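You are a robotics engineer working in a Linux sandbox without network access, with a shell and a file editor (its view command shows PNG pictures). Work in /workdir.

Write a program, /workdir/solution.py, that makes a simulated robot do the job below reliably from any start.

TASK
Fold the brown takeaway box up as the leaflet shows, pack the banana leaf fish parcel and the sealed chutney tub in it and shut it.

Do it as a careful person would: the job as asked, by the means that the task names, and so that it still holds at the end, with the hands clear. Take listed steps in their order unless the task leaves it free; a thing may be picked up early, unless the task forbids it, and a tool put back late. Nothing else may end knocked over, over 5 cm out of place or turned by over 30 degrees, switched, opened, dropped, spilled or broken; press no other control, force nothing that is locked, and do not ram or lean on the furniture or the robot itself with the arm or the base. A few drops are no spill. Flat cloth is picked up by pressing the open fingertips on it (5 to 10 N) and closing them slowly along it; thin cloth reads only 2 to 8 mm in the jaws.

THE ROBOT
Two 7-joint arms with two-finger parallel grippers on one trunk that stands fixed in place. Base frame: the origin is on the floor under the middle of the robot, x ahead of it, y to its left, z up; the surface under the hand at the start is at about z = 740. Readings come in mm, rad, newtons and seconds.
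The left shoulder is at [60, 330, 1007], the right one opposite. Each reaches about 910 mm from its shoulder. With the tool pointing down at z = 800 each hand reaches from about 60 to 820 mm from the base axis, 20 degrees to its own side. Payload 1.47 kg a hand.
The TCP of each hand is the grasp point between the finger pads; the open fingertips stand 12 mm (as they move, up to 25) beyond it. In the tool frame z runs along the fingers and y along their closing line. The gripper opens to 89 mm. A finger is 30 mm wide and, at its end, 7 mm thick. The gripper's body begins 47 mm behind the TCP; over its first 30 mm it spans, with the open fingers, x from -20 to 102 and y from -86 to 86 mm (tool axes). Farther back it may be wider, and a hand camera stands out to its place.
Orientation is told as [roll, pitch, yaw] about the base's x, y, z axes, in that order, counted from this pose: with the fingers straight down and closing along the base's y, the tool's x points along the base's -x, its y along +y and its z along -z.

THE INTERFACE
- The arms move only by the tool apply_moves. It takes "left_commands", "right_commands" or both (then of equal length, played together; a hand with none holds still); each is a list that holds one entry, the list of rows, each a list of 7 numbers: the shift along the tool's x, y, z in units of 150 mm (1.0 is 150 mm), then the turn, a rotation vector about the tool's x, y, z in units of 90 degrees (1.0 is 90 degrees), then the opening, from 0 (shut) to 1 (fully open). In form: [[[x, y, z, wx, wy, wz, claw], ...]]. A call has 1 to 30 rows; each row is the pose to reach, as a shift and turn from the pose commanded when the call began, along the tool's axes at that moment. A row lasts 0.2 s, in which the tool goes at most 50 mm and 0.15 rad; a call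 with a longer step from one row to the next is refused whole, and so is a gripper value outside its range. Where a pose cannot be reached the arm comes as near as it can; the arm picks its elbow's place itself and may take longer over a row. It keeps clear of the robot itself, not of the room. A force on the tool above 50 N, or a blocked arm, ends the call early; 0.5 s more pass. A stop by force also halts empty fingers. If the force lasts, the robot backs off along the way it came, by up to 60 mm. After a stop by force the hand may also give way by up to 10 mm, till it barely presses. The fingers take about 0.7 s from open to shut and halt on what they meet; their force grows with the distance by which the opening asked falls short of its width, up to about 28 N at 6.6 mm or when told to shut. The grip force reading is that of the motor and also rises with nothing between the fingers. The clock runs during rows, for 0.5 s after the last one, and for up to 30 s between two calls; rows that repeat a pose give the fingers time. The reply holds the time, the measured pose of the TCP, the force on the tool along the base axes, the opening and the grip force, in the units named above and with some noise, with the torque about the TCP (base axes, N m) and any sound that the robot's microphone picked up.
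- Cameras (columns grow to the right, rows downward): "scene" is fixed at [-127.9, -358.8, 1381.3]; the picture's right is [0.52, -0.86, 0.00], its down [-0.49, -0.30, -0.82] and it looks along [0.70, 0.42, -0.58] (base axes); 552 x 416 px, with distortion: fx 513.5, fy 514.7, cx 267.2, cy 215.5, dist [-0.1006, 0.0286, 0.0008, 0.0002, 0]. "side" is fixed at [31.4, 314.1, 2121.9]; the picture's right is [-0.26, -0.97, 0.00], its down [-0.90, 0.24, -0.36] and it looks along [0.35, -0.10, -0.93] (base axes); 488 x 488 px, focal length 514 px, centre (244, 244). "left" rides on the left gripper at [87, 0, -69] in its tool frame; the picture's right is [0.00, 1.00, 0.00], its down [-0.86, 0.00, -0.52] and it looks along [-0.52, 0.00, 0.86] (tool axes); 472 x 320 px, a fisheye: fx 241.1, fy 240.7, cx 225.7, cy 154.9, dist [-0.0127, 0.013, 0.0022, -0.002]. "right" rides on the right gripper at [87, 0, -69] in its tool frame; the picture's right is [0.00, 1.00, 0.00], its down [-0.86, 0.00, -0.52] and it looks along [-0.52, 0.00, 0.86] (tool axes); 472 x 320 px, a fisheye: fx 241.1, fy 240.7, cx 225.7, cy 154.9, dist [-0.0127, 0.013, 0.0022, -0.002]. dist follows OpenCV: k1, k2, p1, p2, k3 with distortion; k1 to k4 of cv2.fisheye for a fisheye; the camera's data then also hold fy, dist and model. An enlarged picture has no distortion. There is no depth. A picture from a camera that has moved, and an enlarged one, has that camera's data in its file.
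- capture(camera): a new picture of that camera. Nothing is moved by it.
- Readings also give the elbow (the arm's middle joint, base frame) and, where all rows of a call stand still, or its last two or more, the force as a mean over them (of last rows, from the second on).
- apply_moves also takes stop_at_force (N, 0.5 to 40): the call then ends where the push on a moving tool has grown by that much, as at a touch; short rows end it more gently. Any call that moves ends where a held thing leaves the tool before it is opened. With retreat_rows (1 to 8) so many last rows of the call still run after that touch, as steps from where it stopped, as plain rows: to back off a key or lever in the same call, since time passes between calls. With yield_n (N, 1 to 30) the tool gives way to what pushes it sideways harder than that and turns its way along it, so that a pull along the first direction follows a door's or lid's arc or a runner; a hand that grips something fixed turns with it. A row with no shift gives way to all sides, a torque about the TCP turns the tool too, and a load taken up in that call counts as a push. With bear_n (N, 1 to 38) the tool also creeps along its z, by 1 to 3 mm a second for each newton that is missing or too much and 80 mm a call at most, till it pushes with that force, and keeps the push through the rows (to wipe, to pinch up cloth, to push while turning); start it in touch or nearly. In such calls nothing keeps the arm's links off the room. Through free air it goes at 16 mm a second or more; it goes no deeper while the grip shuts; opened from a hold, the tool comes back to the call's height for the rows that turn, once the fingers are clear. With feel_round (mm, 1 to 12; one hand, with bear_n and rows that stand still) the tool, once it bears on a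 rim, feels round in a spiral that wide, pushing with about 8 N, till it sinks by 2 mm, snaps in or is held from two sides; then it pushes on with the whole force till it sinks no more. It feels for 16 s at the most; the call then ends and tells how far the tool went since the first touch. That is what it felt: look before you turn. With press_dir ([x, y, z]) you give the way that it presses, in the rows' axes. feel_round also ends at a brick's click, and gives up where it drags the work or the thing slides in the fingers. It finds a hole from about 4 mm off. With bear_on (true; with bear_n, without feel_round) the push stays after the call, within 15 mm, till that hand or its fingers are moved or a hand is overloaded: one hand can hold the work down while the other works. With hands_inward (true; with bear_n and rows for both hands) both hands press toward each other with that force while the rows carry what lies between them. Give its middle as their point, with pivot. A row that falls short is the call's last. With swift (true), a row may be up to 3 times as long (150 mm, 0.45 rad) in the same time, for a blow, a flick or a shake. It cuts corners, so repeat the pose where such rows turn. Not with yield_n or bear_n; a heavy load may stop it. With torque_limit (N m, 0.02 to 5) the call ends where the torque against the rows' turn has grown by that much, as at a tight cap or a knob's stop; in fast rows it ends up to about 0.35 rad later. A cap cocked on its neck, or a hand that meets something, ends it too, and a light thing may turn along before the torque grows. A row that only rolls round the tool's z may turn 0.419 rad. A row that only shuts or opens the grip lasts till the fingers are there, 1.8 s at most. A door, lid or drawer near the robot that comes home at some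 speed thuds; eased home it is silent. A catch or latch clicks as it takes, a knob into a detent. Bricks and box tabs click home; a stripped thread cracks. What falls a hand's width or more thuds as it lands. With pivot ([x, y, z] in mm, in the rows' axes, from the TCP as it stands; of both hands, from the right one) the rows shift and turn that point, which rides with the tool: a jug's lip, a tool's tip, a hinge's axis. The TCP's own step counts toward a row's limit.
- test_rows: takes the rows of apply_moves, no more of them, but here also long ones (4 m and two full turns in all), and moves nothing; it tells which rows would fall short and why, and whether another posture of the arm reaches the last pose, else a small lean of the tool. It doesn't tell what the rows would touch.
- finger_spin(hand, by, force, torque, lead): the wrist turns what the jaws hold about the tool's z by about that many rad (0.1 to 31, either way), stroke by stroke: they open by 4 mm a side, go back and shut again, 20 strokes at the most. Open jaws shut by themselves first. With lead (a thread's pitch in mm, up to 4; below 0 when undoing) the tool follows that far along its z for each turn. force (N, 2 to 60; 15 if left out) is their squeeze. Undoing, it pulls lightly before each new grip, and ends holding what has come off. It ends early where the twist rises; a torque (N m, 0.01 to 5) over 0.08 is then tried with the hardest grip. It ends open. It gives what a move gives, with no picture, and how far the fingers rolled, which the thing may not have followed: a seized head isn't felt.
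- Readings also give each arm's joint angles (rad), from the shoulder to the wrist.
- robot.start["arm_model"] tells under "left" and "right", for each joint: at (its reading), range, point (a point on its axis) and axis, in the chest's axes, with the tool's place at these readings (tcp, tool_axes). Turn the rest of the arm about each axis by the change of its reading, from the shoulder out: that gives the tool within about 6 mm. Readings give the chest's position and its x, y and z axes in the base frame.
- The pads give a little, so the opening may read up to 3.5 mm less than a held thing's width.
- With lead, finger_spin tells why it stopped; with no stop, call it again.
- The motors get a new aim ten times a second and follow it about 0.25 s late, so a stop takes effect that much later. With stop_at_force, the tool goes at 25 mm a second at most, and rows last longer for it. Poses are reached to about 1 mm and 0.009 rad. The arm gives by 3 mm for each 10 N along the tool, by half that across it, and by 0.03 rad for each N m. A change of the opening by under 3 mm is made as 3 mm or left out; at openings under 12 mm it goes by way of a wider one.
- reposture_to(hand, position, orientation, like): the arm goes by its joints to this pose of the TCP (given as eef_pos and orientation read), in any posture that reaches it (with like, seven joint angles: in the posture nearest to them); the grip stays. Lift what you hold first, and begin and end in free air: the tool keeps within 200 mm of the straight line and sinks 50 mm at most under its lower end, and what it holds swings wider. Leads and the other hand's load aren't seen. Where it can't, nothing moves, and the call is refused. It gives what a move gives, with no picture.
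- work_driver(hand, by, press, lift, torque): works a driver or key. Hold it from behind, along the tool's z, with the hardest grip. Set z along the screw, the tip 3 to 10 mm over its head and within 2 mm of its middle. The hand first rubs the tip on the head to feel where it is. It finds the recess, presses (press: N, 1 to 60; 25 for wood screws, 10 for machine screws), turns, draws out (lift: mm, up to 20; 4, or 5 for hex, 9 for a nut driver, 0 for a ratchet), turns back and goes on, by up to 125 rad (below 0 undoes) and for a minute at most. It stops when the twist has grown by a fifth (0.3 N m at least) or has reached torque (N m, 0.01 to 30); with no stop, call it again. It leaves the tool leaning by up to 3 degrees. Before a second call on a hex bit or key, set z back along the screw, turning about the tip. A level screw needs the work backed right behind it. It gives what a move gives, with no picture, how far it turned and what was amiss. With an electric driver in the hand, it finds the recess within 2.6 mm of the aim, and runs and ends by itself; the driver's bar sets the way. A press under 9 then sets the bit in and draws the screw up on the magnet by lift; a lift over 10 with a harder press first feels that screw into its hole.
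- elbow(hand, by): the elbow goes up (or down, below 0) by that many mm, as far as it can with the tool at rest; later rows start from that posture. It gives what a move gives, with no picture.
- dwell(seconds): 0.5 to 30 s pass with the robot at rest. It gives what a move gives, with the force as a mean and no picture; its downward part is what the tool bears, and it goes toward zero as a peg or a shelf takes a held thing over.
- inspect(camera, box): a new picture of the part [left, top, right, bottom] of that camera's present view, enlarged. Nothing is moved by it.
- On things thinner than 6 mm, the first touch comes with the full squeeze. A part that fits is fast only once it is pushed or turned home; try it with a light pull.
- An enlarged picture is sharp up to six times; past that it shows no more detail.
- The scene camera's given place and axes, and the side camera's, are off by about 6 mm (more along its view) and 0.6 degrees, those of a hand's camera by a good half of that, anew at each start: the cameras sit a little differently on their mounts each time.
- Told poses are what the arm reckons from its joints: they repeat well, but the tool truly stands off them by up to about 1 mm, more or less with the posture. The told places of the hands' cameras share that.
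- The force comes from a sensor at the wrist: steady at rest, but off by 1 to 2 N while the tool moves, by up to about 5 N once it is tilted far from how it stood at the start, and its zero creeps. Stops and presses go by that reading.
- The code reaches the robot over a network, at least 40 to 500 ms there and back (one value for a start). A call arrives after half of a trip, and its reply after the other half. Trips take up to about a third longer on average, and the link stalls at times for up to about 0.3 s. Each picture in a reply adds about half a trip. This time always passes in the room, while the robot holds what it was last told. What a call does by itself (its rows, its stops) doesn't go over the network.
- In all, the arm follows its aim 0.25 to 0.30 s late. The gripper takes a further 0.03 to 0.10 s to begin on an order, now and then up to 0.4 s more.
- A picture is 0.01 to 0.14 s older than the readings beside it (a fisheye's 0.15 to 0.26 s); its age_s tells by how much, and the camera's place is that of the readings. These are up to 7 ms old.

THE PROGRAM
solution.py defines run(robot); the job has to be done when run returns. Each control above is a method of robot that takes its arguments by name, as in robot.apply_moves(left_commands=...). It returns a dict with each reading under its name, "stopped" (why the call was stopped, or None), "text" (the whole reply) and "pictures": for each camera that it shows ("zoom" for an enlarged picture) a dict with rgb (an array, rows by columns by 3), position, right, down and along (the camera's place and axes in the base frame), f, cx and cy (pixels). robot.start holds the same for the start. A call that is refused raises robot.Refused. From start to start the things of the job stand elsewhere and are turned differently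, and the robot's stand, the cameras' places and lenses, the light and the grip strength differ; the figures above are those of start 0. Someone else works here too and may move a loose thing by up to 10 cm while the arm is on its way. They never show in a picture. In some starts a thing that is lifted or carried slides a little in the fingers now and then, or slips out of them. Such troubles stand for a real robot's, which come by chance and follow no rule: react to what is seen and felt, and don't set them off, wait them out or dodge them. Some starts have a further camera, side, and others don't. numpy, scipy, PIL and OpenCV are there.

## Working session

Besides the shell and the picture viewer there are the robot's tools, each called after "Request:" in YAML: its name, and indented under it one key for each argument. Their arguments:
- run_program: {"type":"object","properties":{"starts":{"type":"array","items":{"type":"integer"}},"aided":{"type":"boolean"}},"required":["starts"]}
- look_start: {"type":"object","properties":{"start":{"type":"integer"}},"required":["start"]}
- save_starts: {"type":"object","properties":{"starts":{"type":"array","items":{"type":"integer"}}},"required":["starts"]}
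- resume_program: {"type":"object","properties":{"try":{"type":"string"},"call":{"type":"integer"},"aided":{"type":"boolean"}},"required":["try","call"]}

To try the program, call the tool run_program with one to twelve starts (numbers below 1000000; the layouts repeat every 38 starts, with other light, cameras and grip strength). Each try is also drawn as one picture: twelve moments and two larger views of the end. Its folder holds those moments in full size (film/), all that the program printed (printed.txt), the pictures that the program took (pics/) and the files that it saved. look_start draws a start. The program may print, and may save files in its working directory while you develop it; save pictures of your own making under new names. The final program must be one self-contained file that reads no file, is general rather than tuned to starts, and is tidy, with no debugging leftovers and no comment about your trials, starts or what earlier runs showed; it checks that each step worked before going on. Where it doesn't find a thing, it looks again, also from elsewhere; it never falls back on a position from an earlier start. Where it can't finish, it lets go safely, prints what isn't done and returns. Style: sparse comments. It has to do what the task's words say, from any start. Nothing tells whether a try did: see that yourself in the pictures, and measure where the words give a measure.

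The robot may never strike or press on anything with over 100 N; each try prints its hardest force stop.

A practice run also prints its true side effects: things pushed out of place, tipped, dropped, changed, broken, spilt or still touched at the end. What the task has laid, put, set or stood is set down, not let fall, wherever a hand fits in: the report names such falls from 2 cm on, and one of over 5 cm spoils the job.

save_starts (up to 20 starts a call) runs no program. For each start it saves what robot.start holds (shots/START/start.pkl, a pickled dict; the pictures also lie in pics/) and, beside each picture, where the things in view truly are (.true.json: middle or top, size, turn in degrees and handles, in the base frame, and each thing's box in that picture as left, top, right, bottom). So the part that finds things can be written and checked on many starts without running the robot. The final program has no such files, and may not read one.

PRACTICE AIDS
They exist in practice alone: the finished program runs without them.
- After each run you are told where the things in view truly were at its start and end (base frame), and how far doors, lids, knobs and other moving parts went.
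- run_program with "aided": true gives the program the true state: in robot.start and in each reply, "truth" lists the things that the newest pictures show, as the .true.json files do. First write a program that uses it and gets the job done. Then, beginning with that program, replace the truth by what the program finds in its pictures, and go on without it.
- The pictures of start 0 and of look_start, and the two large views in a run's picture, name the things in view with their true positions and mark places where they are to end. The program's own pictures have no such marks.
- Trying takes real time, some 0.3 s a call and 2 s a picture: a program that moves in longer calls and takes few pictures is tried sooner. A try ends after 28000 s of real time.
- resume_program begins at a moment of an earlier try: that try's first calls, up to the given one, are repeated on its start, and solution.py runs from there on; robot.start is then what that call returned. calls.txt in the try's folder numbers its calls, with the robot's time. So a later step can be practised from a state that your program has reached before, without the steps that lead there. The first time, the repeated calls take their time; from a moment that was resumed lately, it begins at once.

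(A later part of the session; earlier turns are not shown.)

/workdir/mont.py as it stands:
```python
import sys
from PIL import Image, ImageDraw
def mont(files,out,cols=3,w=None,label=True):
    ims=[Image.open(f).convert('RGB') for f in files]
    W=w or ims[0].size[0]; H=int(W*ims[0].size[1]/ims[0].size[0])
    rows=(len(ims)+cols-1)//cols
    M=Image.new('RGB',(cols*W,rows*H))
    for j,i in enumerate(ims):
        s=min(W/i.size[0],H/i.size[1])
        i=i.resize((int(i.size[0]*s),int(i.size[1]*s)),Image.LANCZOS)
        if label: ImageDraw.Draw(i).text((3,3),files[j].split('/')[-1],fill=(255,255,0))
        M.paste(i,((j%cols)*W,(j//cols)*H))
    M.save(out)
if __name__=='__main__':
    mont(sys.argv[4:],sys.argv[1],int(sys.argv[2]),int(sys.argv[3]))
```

```bash
cd /workdir; cat dev/lib1.py; cat dev/ops1.py; cat dev/e9.py
```

```text
import numpy as np, cv2, time, re
from scipy.spatial.transform import Rotation as Rot
np.set_printoptions(precision=1,suppress=True,linewidth=200)
R0=np.diag([-1.,1.,-1.]); HANDS=('left','right'); SG={'left':-1,'right':1}; OUT={'left':270,'right':-270}
def rv(v): return Rot.from_rotvec(v).as_matrix()
def rx(d): return rv([np.radians(d),0,0])
def ry(d): return rv([0,np.radians(d),0])
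def rz(d): return rv([0,0,np.radians(d)])
def logr(R): return Rot.from_matrix(R).as_rotvec()
def A(*v): return np.array(v,float)
def sd(a): return np.sin(np.radians(a))
def cd(a): return np.cos(np.radians(a))
norm=np.linalg.norm; I=np.interp
def tipz(w): return -30.04+np.sqrt(55**2-(35.465-(88.8-w)/2)**2)
class Arm:
    def __init__(s,m,chest):
        s.q0=np.array(m['at']); s.lo,s.hi=np.array(m['range']).T
        s.pt=np.array(m['point'])+chest; s.ax=np.array(m['axis'],float); s.ax/=np.linalg.norm(s.ax,axis=1)[:,None]
        s.p=np.array(m['tcp'])+chest; u,_,v=np.linalg.svd(np.array(m['tool_axes']).T); s.R=u@v
    def fk(s,q):
        R=np.eye(3); t=np.zeros(3); P=[];Z=[]
        for i in range(7):
            p=R@s.pt[i]+t; z=R@s.ax[i]; P.append(p); Z.append(z)
            Q=rv(z*(q[i]-s.q0[i])); R=Q@R; t=Q@(t-p)+p
        p=R@s.p+t; P=np.array(P); Z=np.array(Z)
        return p,R@s.R,np.vstack([np.cross(Z,p-P).T,Z.T]),P
    def ik(s,p,R,q,j3=0.):
        q=np.array(q,float); q[2]=j3; free=[0,1,3,4,5,6]
        for _ in range(80):
            a,B,J,_=s.fk(q); e=np.r_[(p-a)/300,logr(R@B.T)]
            if np.abs(e).max()<1e-4: return q
            J=J[:,free]; J[:3]/=300
            d=np.linalg.solve(J.T@J+1e-3*np.eye(6),J.T@e); q[free]+=d/max(1,np.abs(d).max()/.3)
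        return None
class Short(Exception): pass
class Bot:
    def __init__(s,robot):
        s.r=robot; s.last=robot.start; s.cmd={}; s.grip={}; s.truth={}; s.holder=None
        s.note(robot.start)
        if 'left_eef_pos' not in robot.start: s.note(robot.dwell(seconds=.5))
        for h in HANDS:
            s.sync(h); s.grip[h]=min(1.,s.last[h+'_width']/88.8)
            if s.grip[h]<.03: s.grip[h]=0.
    def note(s,r):
        if 'left_eef_pos' in r: s.last=r
        for t in r.get('truth') or []: s.truth[t['name'].replace('brown takeaway box ','')]=t
        return r
    def pose(s,h): return np.array(s.last[h+'_eef_pos']),Rot.from_euler('xyz',s.last[h+'_orientation']).as_matrix()@R0
    def force(s,h): return np.array(s.last[h+'_ft_force'])
    def sync(s,h):
        p,R=s.pose(h); f=s.force(h); s.cmd[h]=(p-.55*f*(norm(f)>4),R)
    def path(s,h,wps,step,astep):
        p,R=s.cmd[h]; g=s.grip[h]; out=[]
        for w in wps:
            q=p if w[0] is None else np.array(w[0],float); Q=R if len(w)<2 or w[1] is None else w[1]; k=g if len(w)<3 or w[2] is None else w[2]
            d=logr(R.T@Q); n=max(1,int(np.ceil(max(norm(q-p)/step,norm(d)/astep)-1e-9)))
            for i in range(1,n+1): out.append((p+(q-p)*i/n,R@rv(d*i/n),k))
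            p,R,g=q,Q,k
        return out
    def go(s,left=None,right=None,step=40,astep=0.13,**kw):
        P={h:s.path(h,w,step,astep) for h,w in (('left',left),('right',right)) if w}
        n=max(map(len,P.values()))
        for h in P: P[h]+= [P[h][-1]]*(n-len(P[h]))
        for i in range(0,n,30):
            a={}
            for h in P:
                p,R=s.cmd[h]
                a[h+'_commands']=[[[*map(float,R.T@(q-p)/150),*map(float,logr(R.T@Q)/(np.pi/2)),float(g)] for q,Q,g in P[h][i:i+30]]]
            r=s.note(s.r.apply_moves(**a,**kw))
            for h in P:
                q,Q,g=P[h][i:i+30][-1]; s.cmd[h]=(q,Q); s.grip[h]=g
            extra=[l for l in r['text'].split('\n') if not re.match(r'(left|right)_|time|chest|(left|right) joints allow|stops so far',l) and 'changed by as much' not in l]
            if extra: print('  !!',extra)
            short='out of reach' in r['text']
            for h in HANDS:
                if r['stopped'] or (short and h in P) or (norm(s.force(h))<2 and norm(s.cmd[h][0]-s.pose(h)[0])>2.5):
                    if not r['stopped'] and not short: print('  resync',h,s.cmd[h][0]-s.pose(h)[0])
                    s.sync(h)
            if short: print(r['left_joint angles'],r['right_joint angles']); raise Short()
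            if r['stopped']: break
        return r
    def do(s,h,wps,**kw): return s.go(**{h:wps},**kw)
    def posture(s,h,p,R,j3=0.):
        arm=Arm(s.r.start['arm_model'][h],A(0,0,1007)); sg=-SG[h]
        j1=-sg*np.arctan2(p[1]-sg*330,p[0]-60)
        q=arm.ik(p,R,[j1,.2,0,2.,0,.8,0],j3); q[6]=(q[6]+np.pi)%(2*np.pi)-np.pi
        s.note(s.r.reposture_to(hand=h,position=[*map(float,p)],orientation=[*map(float,Rot.from_matrix(R@R0).as_euler('xyz'))],like=[*map(float,q)]))
        s.sync(h)
    # box frame
    def W(s,x,y,z): return s.c+s.B@A(x,y,z)
    def Rt(s,st,tx=0,ty=0): return s.B@rx(tx)@ry(ty)@rz(90+st)@R0
    def tip(s,x,y,z,st,w=0,tx=0,ty=0,off=(0,0)):
        R=s.Rt(st,tx,ty); return (s.W(x,y,z)-R[:,2]*tipz(w)-s.B@rx(tx)@ry(ty)@A(*off,0),R,w/88.8)
    def at(s,h):
        p,R=s.pose(h); return s.B.T@(p+R[:,2]*tipz(s.last[h+'_width'])-s.c)-s.shift()
    def shift(s):
        if not s.holder: return np.zeros(3)
        d=s.B.T@(s.pose(s.holder[0])[0]-s.holder[1]); d[2]=0; return d
    def F(s,h): return s.B.T@s.force(h)
    def stalk(s,h):
        x=s.B.T@s.cmd[h][1][:,0]; a=np.degrees(np.arctan2(x[0],-x[1]))
        return (a+45)%360-45 if h=='left' else (a-45)%360-315
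    def over(s,h,x,y,st,z=90,w=0):
        p=s.cmd[h][0]; a=s.stalk(h); q=s.tip(x,y,z,st,w)[0]; p=A(p[0],p[1],max(p[2],q[2])); n=int(abs(st-a)//60)+1
        return [(p,)]+[(p+(q-p)*i/n,s.Rt(a+(st-a)*i/n),w/88.8) for i in range(1,n+1)]
    def turn(s,h,st):
        p,R=s.cmd[h]; a=s.stalk(h); n=int(abs(st-a)//60)+1
        s.do(h,[(p,s.Rt(a+(st-a)*i/n)) for i in range(1,n+1)],astep=.4 if abs(R[2,2]+1)<1e-4 else .13)
    def hold(s,h,x,y,st,f=26,w=0,tx=0,ty=0):
        z=3+6*abs(sd(tx))+15*abs(sd(ty))
        p=s.tip(x,y,z,st,w,tx,ty)[0]; u=A(60,-330*SG[h],p[2])-p; u/=norm(u)
        s.do(h,[s.tip(x,y,z+5,st,w,tx,ty)]); p0=s.pose(h)[0]
        q=p+0.22*f*u-A(0,0,.45*f)
        s.do(h,[(p,),(q,),(q,)],step=5)
        k=f/max(s.force(h)[2],f/1.8)
        if k>1.1: q=p+(q-p)*k; s.do(h,[(q,),(q,)],step=5)
        d=s.pose(h)[0]-p0; d[2]=0; s.c=s.c+d; s.holder=(h,s.pose(h)[0]); print('hold',h,d[:2],s.F(h))
    def drag(s,h,x,y,dx,dy,st):
        s.do(h,s.over(h,x,y,st)+[s.tip(x,y,6,st),s.tip(x,y,1,st)])
        p0=s.pose(h)[0]; p=s.cmd[h][0]
        s.do(h,[(p,)]*7+[(p+s.B@A(dx,dy,0),),(None,)],step=10,bear_n=10); s.sync(h)
        d=s.pose(h)[0]-p0; d[2]=0; s.c=s.c+d; print('drag',d,s.F(h))
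        s.do(h,[(s.pose(h)[0]+A(0,0,25),)]); s.sync(h)
    def unhold(s,z=90):
        h=s.holder[0]; s.c=s.c+s.B@s.shift(); s.holder=None; p=s.pose(h)[0]
        return [((s.cmd[h][0]+p)/2,),(p+A(0,0,1),),(p+A(0,0,8),),(p+A(0,0,z),)]
    # dev
    def rep(s,h,tag): print('  ',tag,'t=%.0f'%s.last['time'],s.at(h),'F',s.F(h),'w',s.last[h+'_width'],'shift',s.shift()[:2])
    def pang(s,r):
        T={t['name'].replace('brown takeaway box ',''):t for t in r.get('truth') or []}
        b=T.get('brown takeaway box')
        print('   ',b and '%d,%d,%d y%d t%d'%(*b['centre'],b['yaw'],b['tilt']),' '.join(sorted('%s=%d'%(''.join(w[0] for w in n.split()).upper(),t['now']) for n,t in T.items() if abs(t.get('now',0))>=1)))
    def zoom(s,cam,p,half=60):
        if not hasattr(s,'cams'): s.cams={}
        if cam not in s.cams: s.cams[cam]=s.r.start['pictures'].get(cam) or s.r.capture(camera=cam)['pictures'][cam]
        c=s.cams[cam]
        d=np.array(p)-c['position']; z=d@c['along']; u=c['cx']+c['f']*(d@c['right'])/z; v=c['cy']+c['f']*(d@c['down'])/z
        k=half*c['f']/z
        H,W=c['rgb'].shape[:2]
        return s.note(s.r.inspect(camera=cam,box=[int(max(0,u-k)),int(max(0,v-k*.75)),int(min(W,u+k)),int(min(H,v+k*.75))]))
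    def pic(s,cam='scene',p=(0,0,30),half=190): s.pang(s.zoom(cam,s.W(*p),half))
    def locate(s):
        r=s.note(s.r.capture(camera='side')); s.pang(r)
        T_=s.truth; b=T_['brown takeaway box']; yaw=b['yaw']
        for n,k in (('lid',0),('back wall',0),('front wall',180)):
            if n in T_:
                a=T_[n]['axis']; y=np.degrees(np.arctan2(a[1],a[0]))+k; yaw=yaw+((y-yaw+180)%360-180); break
        s.c=A(b['centre'][0],b['centre'][1],740); s.yaw=yaw; s.B=rz(yaw)
        if s.holder: s.holder=(s.holder[0],s.pose(s.holder[0])[0])
def floor(b,h,x,y,st,**kw):
    b.do(h,[b.tip(x,y,4,st,**kw),b.tip(x,y,-2,st,**kw),b.tip(x,y,-2,st,**kw)])
    z0=b.B.T@(b.pose(h)[0]-b.tip(x,y,0,st,**kw)[0]); print('   z0 %.1f'%z0[2],b.F(h)); return z0[2]
def side(b,h,sg,st,end=140,wait=20):
    z0=floor(b,h,sg*170,0,st)
    def P(th):
        r=50-I(th,[0,20,60],[9,9,6])
        return b.tip(sg*(99+r*cd(th)+1.45*sd(th)+16),0,z0+1.45+(r+I(th,[0,20,60],[9,6,0]))*sd(th)-1.45*cd(th)-.6*(th==0),st)
    b.do(h,[P(0),P(0)],step=4); b.rep(h,0)
    b.do(h,[P(t) for t in np.linspace(5,end,24)]+[P(end)]); b.rep(h,end); b.note(b.r.dwell(seconds=wait)); b.pic(p=(sg*90,0,20),half=120)
    b.do(h,[P(125),b.tip(sg*120,0,60,st),b.tip(sg*120,0,90,st)])
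def ear(b,h,sx,sy,st,end=140):
    def P(ph,d=1.5,z=14,r=40):
        n=A(cd(ph),sd(ph)); e=A(-sd(ph),cd(ph))
        c=e*r+n*(1.45-d)+A(16*np.clip(n[0]*4,-1,1),9*np.clip(n[1]*4,-1,1))
        return b.tip(sx*(99+c[0]),sy*(83.2+c[1]),z,st)
    b.do(h,[P(0,-28,90),P(0,-28)])
    b.do(h,[P(t) for t in list(range(0,end,10))+[end]*3],step=12); b.rep(h,'ear')
    b.do(h,[P(end-20,z=35),P(end-30,z=75),P(end-30,z=90)])
def stage1(b,w1,w2):
    W=b.W
    b.posture('left',W(-100,0,160),b.Rt(270)); b.posture('right',W(170,0,160),b.Rt(-270))
    b.drag('left',0,0,0,450-b.c[0],270); b.locate()
    b.go(left=b.over('left',-60,0,270,40),right=b.over('right',170,0,-270)+[b.tip(170,0,15,-270)])
    b.hold('left',-60,0,270)
    side(b,'right',1,-270,wait=w1)
    b.go(left=b.unhold()); b.locate()
    b.go(left=b.over('left',-170,0,270)+[b.tip(-170,0,15,270)],right=b.over('right',62,0,-270))
    b.hold('right',62,0,-270)
    side(b,'left',-1,270,wait=w2); b.pic()
    ear(b,'left',-1,-1,270); ear(b,'left',-1,1,270)
    b.go(right=b.unhold()); b.locate()
    b.go(left=b.over('left',-65,20,270),right=b.over('right',130,-60,-270))
    b.hold('left',-65,20,270,22)
    ear(b,'right',1,1,-270); ear(b,'right',1,-1,-270)
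    b.go(left=b.unhold()); b.pic(); b.locate()
def front(b,h,X=0,end=92):
    st=0
    z0=floor(b,h,X,-216,st); L=103.8
    def P(th):
        r=L-I(th,[0,15,40],[8,6,5]); rz_=L-I(th,[0,20,40],[0,2,4])
        return b.tip(X,-(86.6+r*cd(th)+1.45*sd(th)+16),z0+rz_*sd(th)-.6*(th==0),st)
    b.do(h,[P(0),P(0)],step=4); b.rep(h,0)
    b.do(h,[P(t) for t in (1,2.5,4,6,9,12,15,18,21,25,30,34,34)]); b.rep(h,34); b.pic(p=(0,-130,30),half=100)
    b.do(h,[P(t) for t in (28,22,16,10)]+[b.tip(X,-216,14,st),b.tip(X,-216,3,st)]); b.pic(p=(0,-130,30),half=100)
    def Q(th):
        r=L+1-I(th,[0,45,70],[4,5,8])
        return b.tip(X,-(86.6+r*cd(th)+1.45*sd(th)+16),max(3,r*sd(th)-I(th,[10,50,90],[13,13,18])),st)
    b.do(h,[Q(t) for t in (8,8,11,14,18,22,26,30,35)],step=8); b.rep(h,35); b.pic(p=(0,-130,30),half=100)
    b.do(h,[Q(t) for t in (40,45,50,55,60)]); b.rep(h,60); b.pic(p=(0,-90,50),half=130)
    b.do(h,[Q(t) for t in np.linspace(65,end,7)]+[Q(end)]*3); b.rep(h,end); b.pic(p=(0,-90,50),half=130)
    b.do(h,[Q(t) for t in (80,65,50,40)]+[b.tip(X,-200,70,st),b.tip(X,-200,120,st)])
def pair(b,h,X,near,far):
    d=A(*far)-near; m=(A(*far)+near)/2
    return b.tip(X,m[0],m[1],OUT[h],w=norm(d),tx=np.degrees(np.arctan2(d[1],d[0])))
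def crank(b,h,X):
    st=0; z0=floor(b,h,X,-216,st)
    b.do(h,[b.tip(X,-198.5,z0-.6,st)]*2,step=4); b.rep(h,0); ref=b.at(h)[1]+191
    def P(th,c,dz=0): return b.tip(X,-86.6-(104.4-c)*cd(th)-1.45*sd(th)+ref,z0+max(3*(dz>0),(104.4-c)*sd(th)-dz),st)
    b.do(h,[P(t,I(t,[0,15,30],[8,5.5,4.5])) for t in (1,2.5,4,6,9,12,15,18,21,24,27,30)]); b.note(b.r.dwell(seconds=4)); b.rep(h,30); b.pic(p=(0,-90,50),half=130)
    b.do(h,[P(t,3) for t in (24,18,12)]+[b.tip(X,-216,16,st),b.tip(X,-216,z0+3,st)]); b.pic(p=(0,-90,50),half=130)
    b.do(h,[P(t,I(t,[8,20,33,48,70],[3,6,11,14,15]),10) for t in (7,7,10,13,16,20,24,28,33,38,43,48,55,62,70)],step=8); b.rep(h,70); b.pic(p=(0,-90,50),half=130)
    def Q(a,s,r=46):
        f=a+s
        return b.tip(X,-86.6-50*cd(a)-r*cd(f)-1.45*sd(f)+ref+I(f,[175,205],[0,24]),z0+1.45+50*sd(a)+r*sd(f)-1.45*cd(f),st)
    for seg in ([(58,50),(72,48),(85,48)],[(84,62),(80,78)],[(77,92),(76,104)],[(76,116),(78,126)],[(80,135),(82,142)]):
        b.do(h,[Q(*k) for k in seg],step=7); b.rep(h,seg[-1]); b.pic(p=(0,-90,50),half=130)
        assert norm(b.F(h))<22
    b.note(b.r.dwell(seconds=6))
    b.do(h,[Q(76,116),Q(74,90),Q(65,70),b.tip(X,-95,125,st)]); b.pic(p=(0,-90,50),half=130)
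def clamp(b,h,X):
    def N(y,z,w,t): return pair(b,h,X,A(y,z),A(y+w*cd(t),z+w*sd(t)))
    p=N(-145,24,86,42); b.do(h,[(p[0]+A(0,0,60),p[1],p[2]),p])
    b.do(h,[N(-120,28,86,42),N(-95,32,80,42),N(-95,32,64,42)],step=10); b.rep(h,'up'); b.pic(p=(0,-90,50),half=130)
    for seg in ([(-95,32,57,32),(-95,32,53,22)],[(-93,28,50,14),(-91,22,46,9)],[(-89,16,37,5),(-88,12,27,2)],[(-88,10,18,0),(-88,10,0,0),(-88,10,0,0)]):
        b.do(h,[N(*k) if k[2] else b.tip(X,-83,10,OUT[h]) for k in seg],step=5,astep=.07); b.rep(h,seg[-1]); b.pic(p=(0,-90,50),half=130)
        assert norm(b.F(h))<25
    b.do(h,[b.tip(X,-83,12,OUT[h],35)]*3); b.do(h,[b.tip(X,-83,80,OUT[h],35)]); b.pic(p=(0,-90,50),half=130)
def run(robot):
    b=Bot(robot); b.locate()
    b.go(left=b.over('left',-70,55,270,120),right=b.over('right',100,-150,-270,120))
    b.turn('right',0)
    b.go(left=b.over('left',-35,50,270,40),right=b.over('right',15,-216,0))
    b.hold('left',-35,50,270,tx=-15)
    crank(b,'right',15); b.do('right',[b.tip(40,-200,130,0)]); b.turn('right',-270); b.locate()
    assert b.truth['front wall']['now']>30
    clamp(b,'right',30)
```

```bash
cd /workdir; ls; ls runs; ls start0 start0/pics; cat dev/cam.py; cat runs/025_start26/printed.txt | head -40
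```

```text
dev
geo.py
mont.py
pics
runs
shots
solution.py
start0
003_start5
004_start14
005_start14
006_start14
007_start14
008_start28
009_start26
010_start26
010_start28
011_start28
012_start28
013_start28
014_start28
015_start28
016_start28
017_start28
018_start28
019_start28
020_start28
021_start28
022_start28
023_start28
024_start28
025_start26
025_start28
start0:
pics

start0/pics:
000_left.json
000_left.png
000_right.json
000_right.png
000_scene.json
000_scene.png
000_side.json
000_side.png
import numpy as np, cv2, pickle, json
def project(c,P):
    d=np.asarray(P,float)-np.asarray(c['position']); z=d@np.asarray(c['along']); z=np.where(z>1e-3,z,np.nan)
    x=d@np.asarray(c['right'])/z; y=d@np.asarray(c['down'])/z
    m=c.get('model'); r2=x*x+y*y
    if m=='fisheye':
        k=c['dist']; r=np.sqrt(r2)+1e-12; t=np.arctan(r); t2=t*t
        s=t*(1+t2*(k[0]+t2*(k[1]+t2*(k[2]+t2*k[3]))))/r; x,y=x*s,y*s
    elif m:
        k1,k2,p1,p2,k3=c['dist']; s=1+r2*(k1+r2*(k2+r2*k3))
        x,y=x*s+2*p1*x*y+p2*(r2+2*x*x),y*s+p1*(r2+2*y*y)+2*p2*x*y
        x=np.where(r2<1.2,x,np.nan)
    return np.stack([c['cx']+c['f']*x,c['cy']+c.get('fy',c['f'])*y],-1)
def topview(c,x0=150,x1=1150,y0=-650,y1=800,res=3.,z=741):
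    xs=np.arange(x1,x0,-res); ys=np.arange(y1,y0,-res)
    X,Y=np.meshgrid(xs,ys,indexing='ij'); uv=np.nan_to_num(project(c,np.stack([X,Y,X*0+z],-1)),nan=-9).astype(np.float32)
    return cv2.remap(c['rgb'],uv[...,0],uv[...,1],cv2.INTER_LINEAR)
def load(s): return pickle.load(open(f'/workdir/shots/{s}/start.pkl','rb'))
def truth(s):
    T={}
    for c in ['scene','left','side','right']:
        try: d=json.load(open(f'/workdir/shots/{s}/pics/000_{c}.true.json'))
        except: continue
        for t in d['things']: T.setdefault(t['name'],t)
    return T
    ([358.0, 113.0, 741.0], -91.0, 0) BW=0 FW=0 IW=0 LBE=0 LFE=0 LS=0 RBE=0 RFE=0 RS=0 WT=0
drag [91.9 -0.6  0. ] [ 0.2 -4.1  9.4]
  resync left [ 2.7  0.  -1.6]
    ([413.0, 112.0, 742.0], -91.0, 0) BW=0 FW=0 IW=0 L=0 LBE=0 LFE=0 LLW=0 LS=0 RBE=0 RFE=0 RS=0 WT=0
hold left [-1.1  0.4] [-1.6 -2.5 26.4]
  !! ['stopped in row 3 (right hand): the force on the tool passed its limit at 50 N (the readings are from after the stop); the commanded pose is now the measured one']
   z0 0.7 [0.1 0.  0.5]
   0 t=26 [156.7  -0.5   0.6] F [2.3 0.1 3.3] w 0.0 shift [0. 0.]
   140 t=32 [81.9 -0.5 31.1] F [-0.   0.1  0.1] w 0.0 shift [0.1 0. ]
    ([414.0, 120.0, 741.0], -92.0, 0) BW=0 FW=0 IW=0 L=0 LBE=0 LFE=0 LS=0 RBE=0 RFE=0 RLW=0 RS=0 WT=0
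    ([414.0, 120.0, 741.0], -92.0, 0) BW=0 FW=0 IW=0 LBE=0 LFE=0 LS=0 RBE=0 RFE=0 RLW=0 RS=0 WT=0
hold right [-0.1  0.2] [-0.5 -0.1 26.4]
   z0 -0.1 [-0.4 -0.9  5.2]
   0 t=58 [-163.4    1.3   -0.1] F [-15.    0.7   3.9] w 0.0 shift [0.5 0. ]
   140 t=64 [-84.4   1.2  32.1] F [-3.2  0.1  5. ] w 0.0 shift [ 1.6 -0.3]
    ([414.0, 118.0, 741.0], -92.0, 0) BW=0 FW=0 IW=0 L=0 LBE=-2 LFE=-3 LLW=0 LS=135 RBE=0 RFE=0 RS=0 WT=0
    ([414.0, 118.0, 741.0], -92.0, 0) BW=0 FW=0 IW=0 L=0 LBE=-1 LFE=-1 LS=80 RBE=0 RFE=0 RLW=0 RS=0 WT=0
   ear t=106 [-58.1 -60.1  14. ] F [ 0.4 -0.1  0.5] w 0.0 shift [ 1.5 -0.1]
   ear t=116 [-58.3  62.3  13.8] F [-0.2  0.7  0.5] w 0.0 shift [ 1.4 -0.1]
    ([414.0, 118.0, 741.0], -92.0, 0) BW=0 FW=0 IW=0 L=0 LBE=70 LFE=72 LLW=0 LS=75 RBE=0 RFE=0 RS=0 WT=0
hold left [-0.5 -0.2] [-2.1 -2.6 22.1]
   ear t=134 [58.  60.7 13.3] F [ 0.2  0.2 -0.3] w 0.0 shift [0. 0.]
   ear t=145 [ 57.3 -61.4  14.2] F [ 0.  -0.1 -0.4] w 0.0 shift [0. 0.]
    ([414.0, 118.0, 741.0], -92.0, 0) BW=0 FW=0 IW=0 L=0 LBE=70 LFE=72 LLW=0 LS=75 RBE=0 RFE=0 RS=0 WT=0
    ([414.0, 118.0, 741.0], -92.0, 0) BW=0 FW=0 IW=0 L=0 LBE=70 LFE=72 LLW=0 LS=75 RBE=0 RFE=0 RS=0 WT=0
hold left [-0.4  0.5] [-0.  -2.7 25. ]
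   z0 0.4 [ 2.7 -0.3  5.1]
   0 t=167 [  16.7 -205.9    0.6] F [  1.4 -10.3   3.6] w 0.0 shift [-0.1  0.6]
   [18. 22.  4.] t=169 [  17.4 -193.2   47.8] F [ 1.2 -5.2  0.1] w 0.0 shift [-0.1  1.2]
    ([415.0, 118.0, 741.0], -91.0, 0) BW=0 FW=15 IW=10 L=0 LBE=70 LFE=72 LLW=0 LS=75 RBE=0 RFE=0 RS=0 WT=12
   [40. 44.  4.] t=173 [  15.9 -148.1   83.8] F [ 0.1 -0.2 -0.3] w 0.0 shift [-0.1  1.2]
    ([415.0, 118.0, 741.0], -91.0, 0) BW=0 FW=1 IW=0 L=0 LBE=70 LFE=72 LLW=0 LS=75 RBE=0 RFE=0 RS=0 WT=-1
   [90. 55.  6.] t=178 [ 15.3 -63.8  81.1] F [-0.1 -0.  -0.2] w 0.0 shift [-0.1  1.1]
    ([415.0, 118.0, 741.0], -91.0, 0) BW=0 FW=1 IW=0 L=0 LBE=70 LFE=72 LLW=0 LS=75 RBE=0 RFE=0 RS=0 WT=-1
   [92. 75.  8.] t=180 [ 15.3 -56.3  63.2] F [ 0.  -0.1 -0.3] w 0.0 shift [-0.1  1.1]
    ([415.0, 118.0, 741.0], -91.0, 0) BW=0 FW=1 IW=0 L=0 LBE=70 LFE=72 LLW=0 LS=75 RBE=0 RFE=0 RS=0 WT=-1
   [92. 95. 10.] t=182 [ 15.6 -46.5  47.3] F [ 0.2  0.  -0.1] w 0.0 shift [-0.1  1.1]
    ([415.0, 118.0, 741.0], -91.0, 0) BW=0 FW=1 IW=0 L=0 LBE=70 LFE=72 LLW=0 LS=75 RBE=0 RFE=0 RS=0 WT=-1
   [ 92. 125.  11.] t=184 [ 15.6 -39.8  26.3] F [ 0.3  0.  -0.4] w 0.0 shift [-0.1  1.1]
    ([415.0, 118.0, 741.0], -91.0, 0) BW=0 FW=1 IW=0 L=0 LBE=70 LFE=72 LLW=0 LS=75 RBE=0 RFE=0 RS=0 WT=-1
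```

View /workdir/start0/pics/000_scene.png

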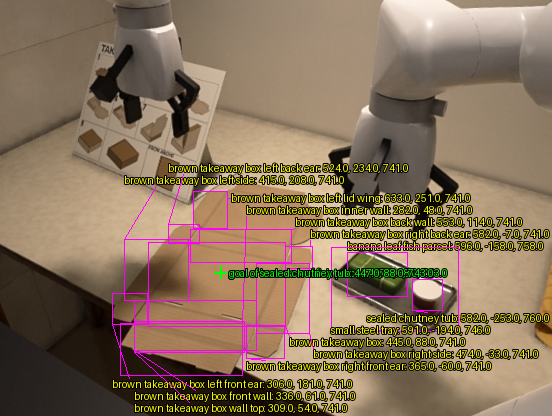

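Request:
resume_program:
  try: "025_start28"
  call: 51
  aided: true

```text
start 28: the program crashed; ended at 183 s after 25 calls; force stops 0; side effects: fish box is still touched; fish box inner is still touched; picture: runs/026_start28/film.png
truly, at the start (base frame, mm): brown takeaway box middle [394.0, 131.0, 741.0], turned -92.0 degrees; banana leaf fish parcel middle [328.0, -192.0, 758.0], turned 137.0 degrees; brown takeaway box inside top [396.0, 131.0, 743.0], turned -92.0 degrees; sealed chutney tub middle [393.0, -122.0, 760.0], turned 137.0 degrees; small steel tray middle [352.0, -166.0, 746.0], turned 137.0 degrees; brown takeaway box back wall middle [506.0, 127.0, 741.0], turned to -0.0 degrees (shut 90.0, open 0.0); brown takeaway box right back ear middle [501.0, 4.0, 741.0], turned to 0.0 degrees (shut 90.0, open 0.0); brown takeaway box right side middle [390.0, 7.0, 741.0], turned to 0.0 degrees (shut 90.0, open 0.0); brown takeaway box left side middle [398.0, 255.0, 741.0], turned to 0.0 degrees (shut 90.0, open 0.0); brown takeaway box left back ear middle [509.0, 251.0, 741.0], turned to 0.0 degrees (shut 90.0, open 0.0); brown takeaway box front wall middle [282.0, 135.0, 741.0], turned to -0.0 degrees (shut 90.0, open 0.0); brown takeaway box left front ear middle [286.0, 259.0, 741.0], turned to -0.0 degrees (shut 90.0, open 0.0); brown takeaway box lid middle [612.0, 124.0, 741.0], turned to 0.0 degrees (shut 90.0, open 0.0); brown takeaway box wall top middle [254.0, 136.0, 741.0], turned to -0.0 degrees (shut 90.0, open 0.0); brown takeaway box right front ear middle [277.0, 11.0, 741.0], turned to -0.0 degrees (shut 90.0, open 0.0); brown takeaway box right lid wing middle [612.0, 10.0, 741.0], turned to 0.0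 degrees (shut 90.0, open 0.0)
truly, at the end (base frame, mm): brown takeaway box middle [429.0, 128.0, 741.0], turned -92.0 degrees; banana leaf fish parcel middle [328.0, -192.0, 758.0], turned 137.0 degrees; brown takeaway box inside top [431.0, 128.0, 743.0], turned -92.0 degrees; sealed chutney tub middle [393.0, -122.0, 760.0], turned 137.0 degrees; brown takeaway box inner wall middle [376.0, 130.0, 797.0], turned to 44.0 degrees (shut 90.0, open 0.0); brown takeaway box wall top middle [349.0, 130.0, 794.0], turned to 40.7 degrees (shut 90.0, open 0.0); brown takeaway box left back ear middle [524.0, 203.0, 770.0], turned to 70.3 degrees (shut 90.0, open 0.0); brown takeaway box front wall middle [344.0, 130.0, 767.0], turned to 94.4 degrees (shut 90.0, open 0.0); brown takeaway box back wall middle [541.0, 125.0, 741.0], turned to 0.2 degrees (shut 90.0, open 0.0); brown takeaway box left side middle [432.0, 231.0, 766.0], turned to 80.1 degrees (shut 90.0, open 0.0); brown takeaway box right front ear middle [357.0, 52.0, 771.0], turned to 116.8 degrees (shut 90.0, open 0.0); brown takeaway box left front ear middle [361.0, 207.0, 771.0], turned to 116.1 degrees (shut 90.0, open 0.0); brown takeaway box right back ear middle [519.0, 49.0, 771.0], turned to 71.9 degrees (shut 90.0, open 0.0); brown takeaway box right side middle [426.0, 25.0, 766.0], turned to 80.1 degrees (shut 90.0, open 0.0); brown takeaway box lid middle [647.0, 122.0, 742.0], turned to -0.2 degrees (shut 90.0, open 0.0); brown takeaway box left lid wing middle [654.0, 236.0, 742.0], turned to 0.0 degrees (shut 90.0, open 0.0)
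truly, parts that move: brown takeaway box back wall turns from 90 (shut) to 0 (open) degrees: -0 at the start, -0 to 0.2 on the way, 0.2 at the end; brown takeaway box right back ear turns from 90 (shut) to 0 (open) degrees: 0 at the start, -5.2 to 134.9 on the way, 71.9 at the end; brown takeaway box right side turns from 90 (shut) to 0 (open) degrees: 0 at the start, 0 to 137.1 on the way, 80.1 at the end; brown takeaway box left side turns from 90 (shut) to 0 (open) degrees: 0 at the start, 0 to 136.1 on the way, 80.1 at the end; brown takeaway box left back ear turns from 90 (shut) to 0 (open) degrees: 0 at the start, -3.2 to 137 on the way, 70.3 at the end; brown takeaway box front wall turns from 90 (shut) to 0 (open) degrees: -0 at the start, -0 to 94.7 on the way, 94.4 at the end; brown takeaway box left front ear turns from 90 (shut) to 0 (open) degrees: -0 at the start, -3.2 to 135.5 on the way, 116.1 at the end; brown takeaway box lid turns from 90 (shut) to 0 (open) degrees: 0 at the start, -0.2 to 0 on the way, -0.2 at the end
    428,128,741 y-92 t0 LBE=70 LFE=69 LS=75 RBE=71 RFE=69 RS=75
hold left [-0.7  0. ] [-1.5 -0.8 29.1]
   z0 -0.2 [ 0.9 -0.7  3.3]
   0 t=159 [  14.5 -205.9   -0.1] F [ 1.1 -9.6  3.5] w 0.0 shift [-0.   0.1]
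   30 t=167 [  15.  -192.9   49.5] F [ 0.4 -3.6  0.2] w 0.0 shift [0.1 1. ]
    429,128,741 y-92 t0 FW=19 IW=8 LBE=70 LFE=69 LS=75 RBE=71 RFE=69 RS=75 WT=10
    429,128,741 y-92 t0 FW=7 IW=1 LBE=70 LFE=69 LS=75 RBE=71 RFE=69 RS=75 WT=1
   70 t=174 [  14.  -136.8   75.3] F [ 0.3 -3.3  2. ] w 0.0 shift [0.1 1.1]
    429,128,741 y-92 t0 FW=46 IW=11 LBE=70 LFE=71 LS=73 RBE=71 RFE=72 RS=73 WT=35
   (85, 48) t=177 [ 14.7 -77.2  86.5] F [-0.6 -1.6  1.2] w 0.0 shift [0.1 1.2]
    429,128,741 y-92 t0 FW=92 IW=6 LBE=70 LFE=98 LS=72 RBE=71 RFE=98 RS=73 WT=26
   (80, 78) t=179 [ 14.  -68.5  73.8] F [-0.1 -0.6  6.3] w 0.0 shift [0.1 1.2]
    429,128,741 y-92 t0 FW=94 IW=12 LBE=70 LFE=108 LS=74 RBE=71 RFE=108 RS=74 WT=39
   (76, 104) t=181 [ 13.8 -64.2  61.8] F [ 5.2 -5.  17.2] w 0.0 shift [0.1 1.2]
    429,128,741 y-92 t0 FW=94 IW=17 LBE=70 LFE=116 LS=78 RBE=71 RFE=116 RS=78 WT=55
   (78, 126) t=182 [  6.8 -54.   57.3] F [  8.3 -19.5  40.1] w 0.0 shift [-0.   1.2]
    429,128,741 y-92 t0 FW=94 IW=44 LBE=70 LFE=116 LS=80 RBE=71 RFE=116 RS=80 WT=40
Traceback (most recent call last):
  File "solution.py", line 234, in run
    crank(b,'right',15); b.do('right',[b.tip(40,-200,130,0)]); b.turn('right',-270); b.locate()
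    ~~~~~^^^^^^^^^^^^^^
  File "solution.py", line 217, in crank
    assert norm(b.F(h))<22
           ^^^^^^^^^^^^^^^
AssertionError
```

```bash
cd /workdir; ls runs/026_start28/pics | tr '\n' ' '; python3 mont.py pics/t.png 3 520 $(ls runs/026_start28/pics/*zoom.png | tail -6)
```

```text
068_side.json 068_side.png 069_side.json 069_side.png 082_scene.json 082_scene.png 083_zoom.json 083_zoom.png 085_zoom.json 085_zoom.png 087_zoom.json 087_zoom.png 090_zoom.json 090_zoom.png 092_zoom.json 092_zoom.png 094_zoom.json 094_zoom.png 096_zoom.json 096_zoom.png 
```

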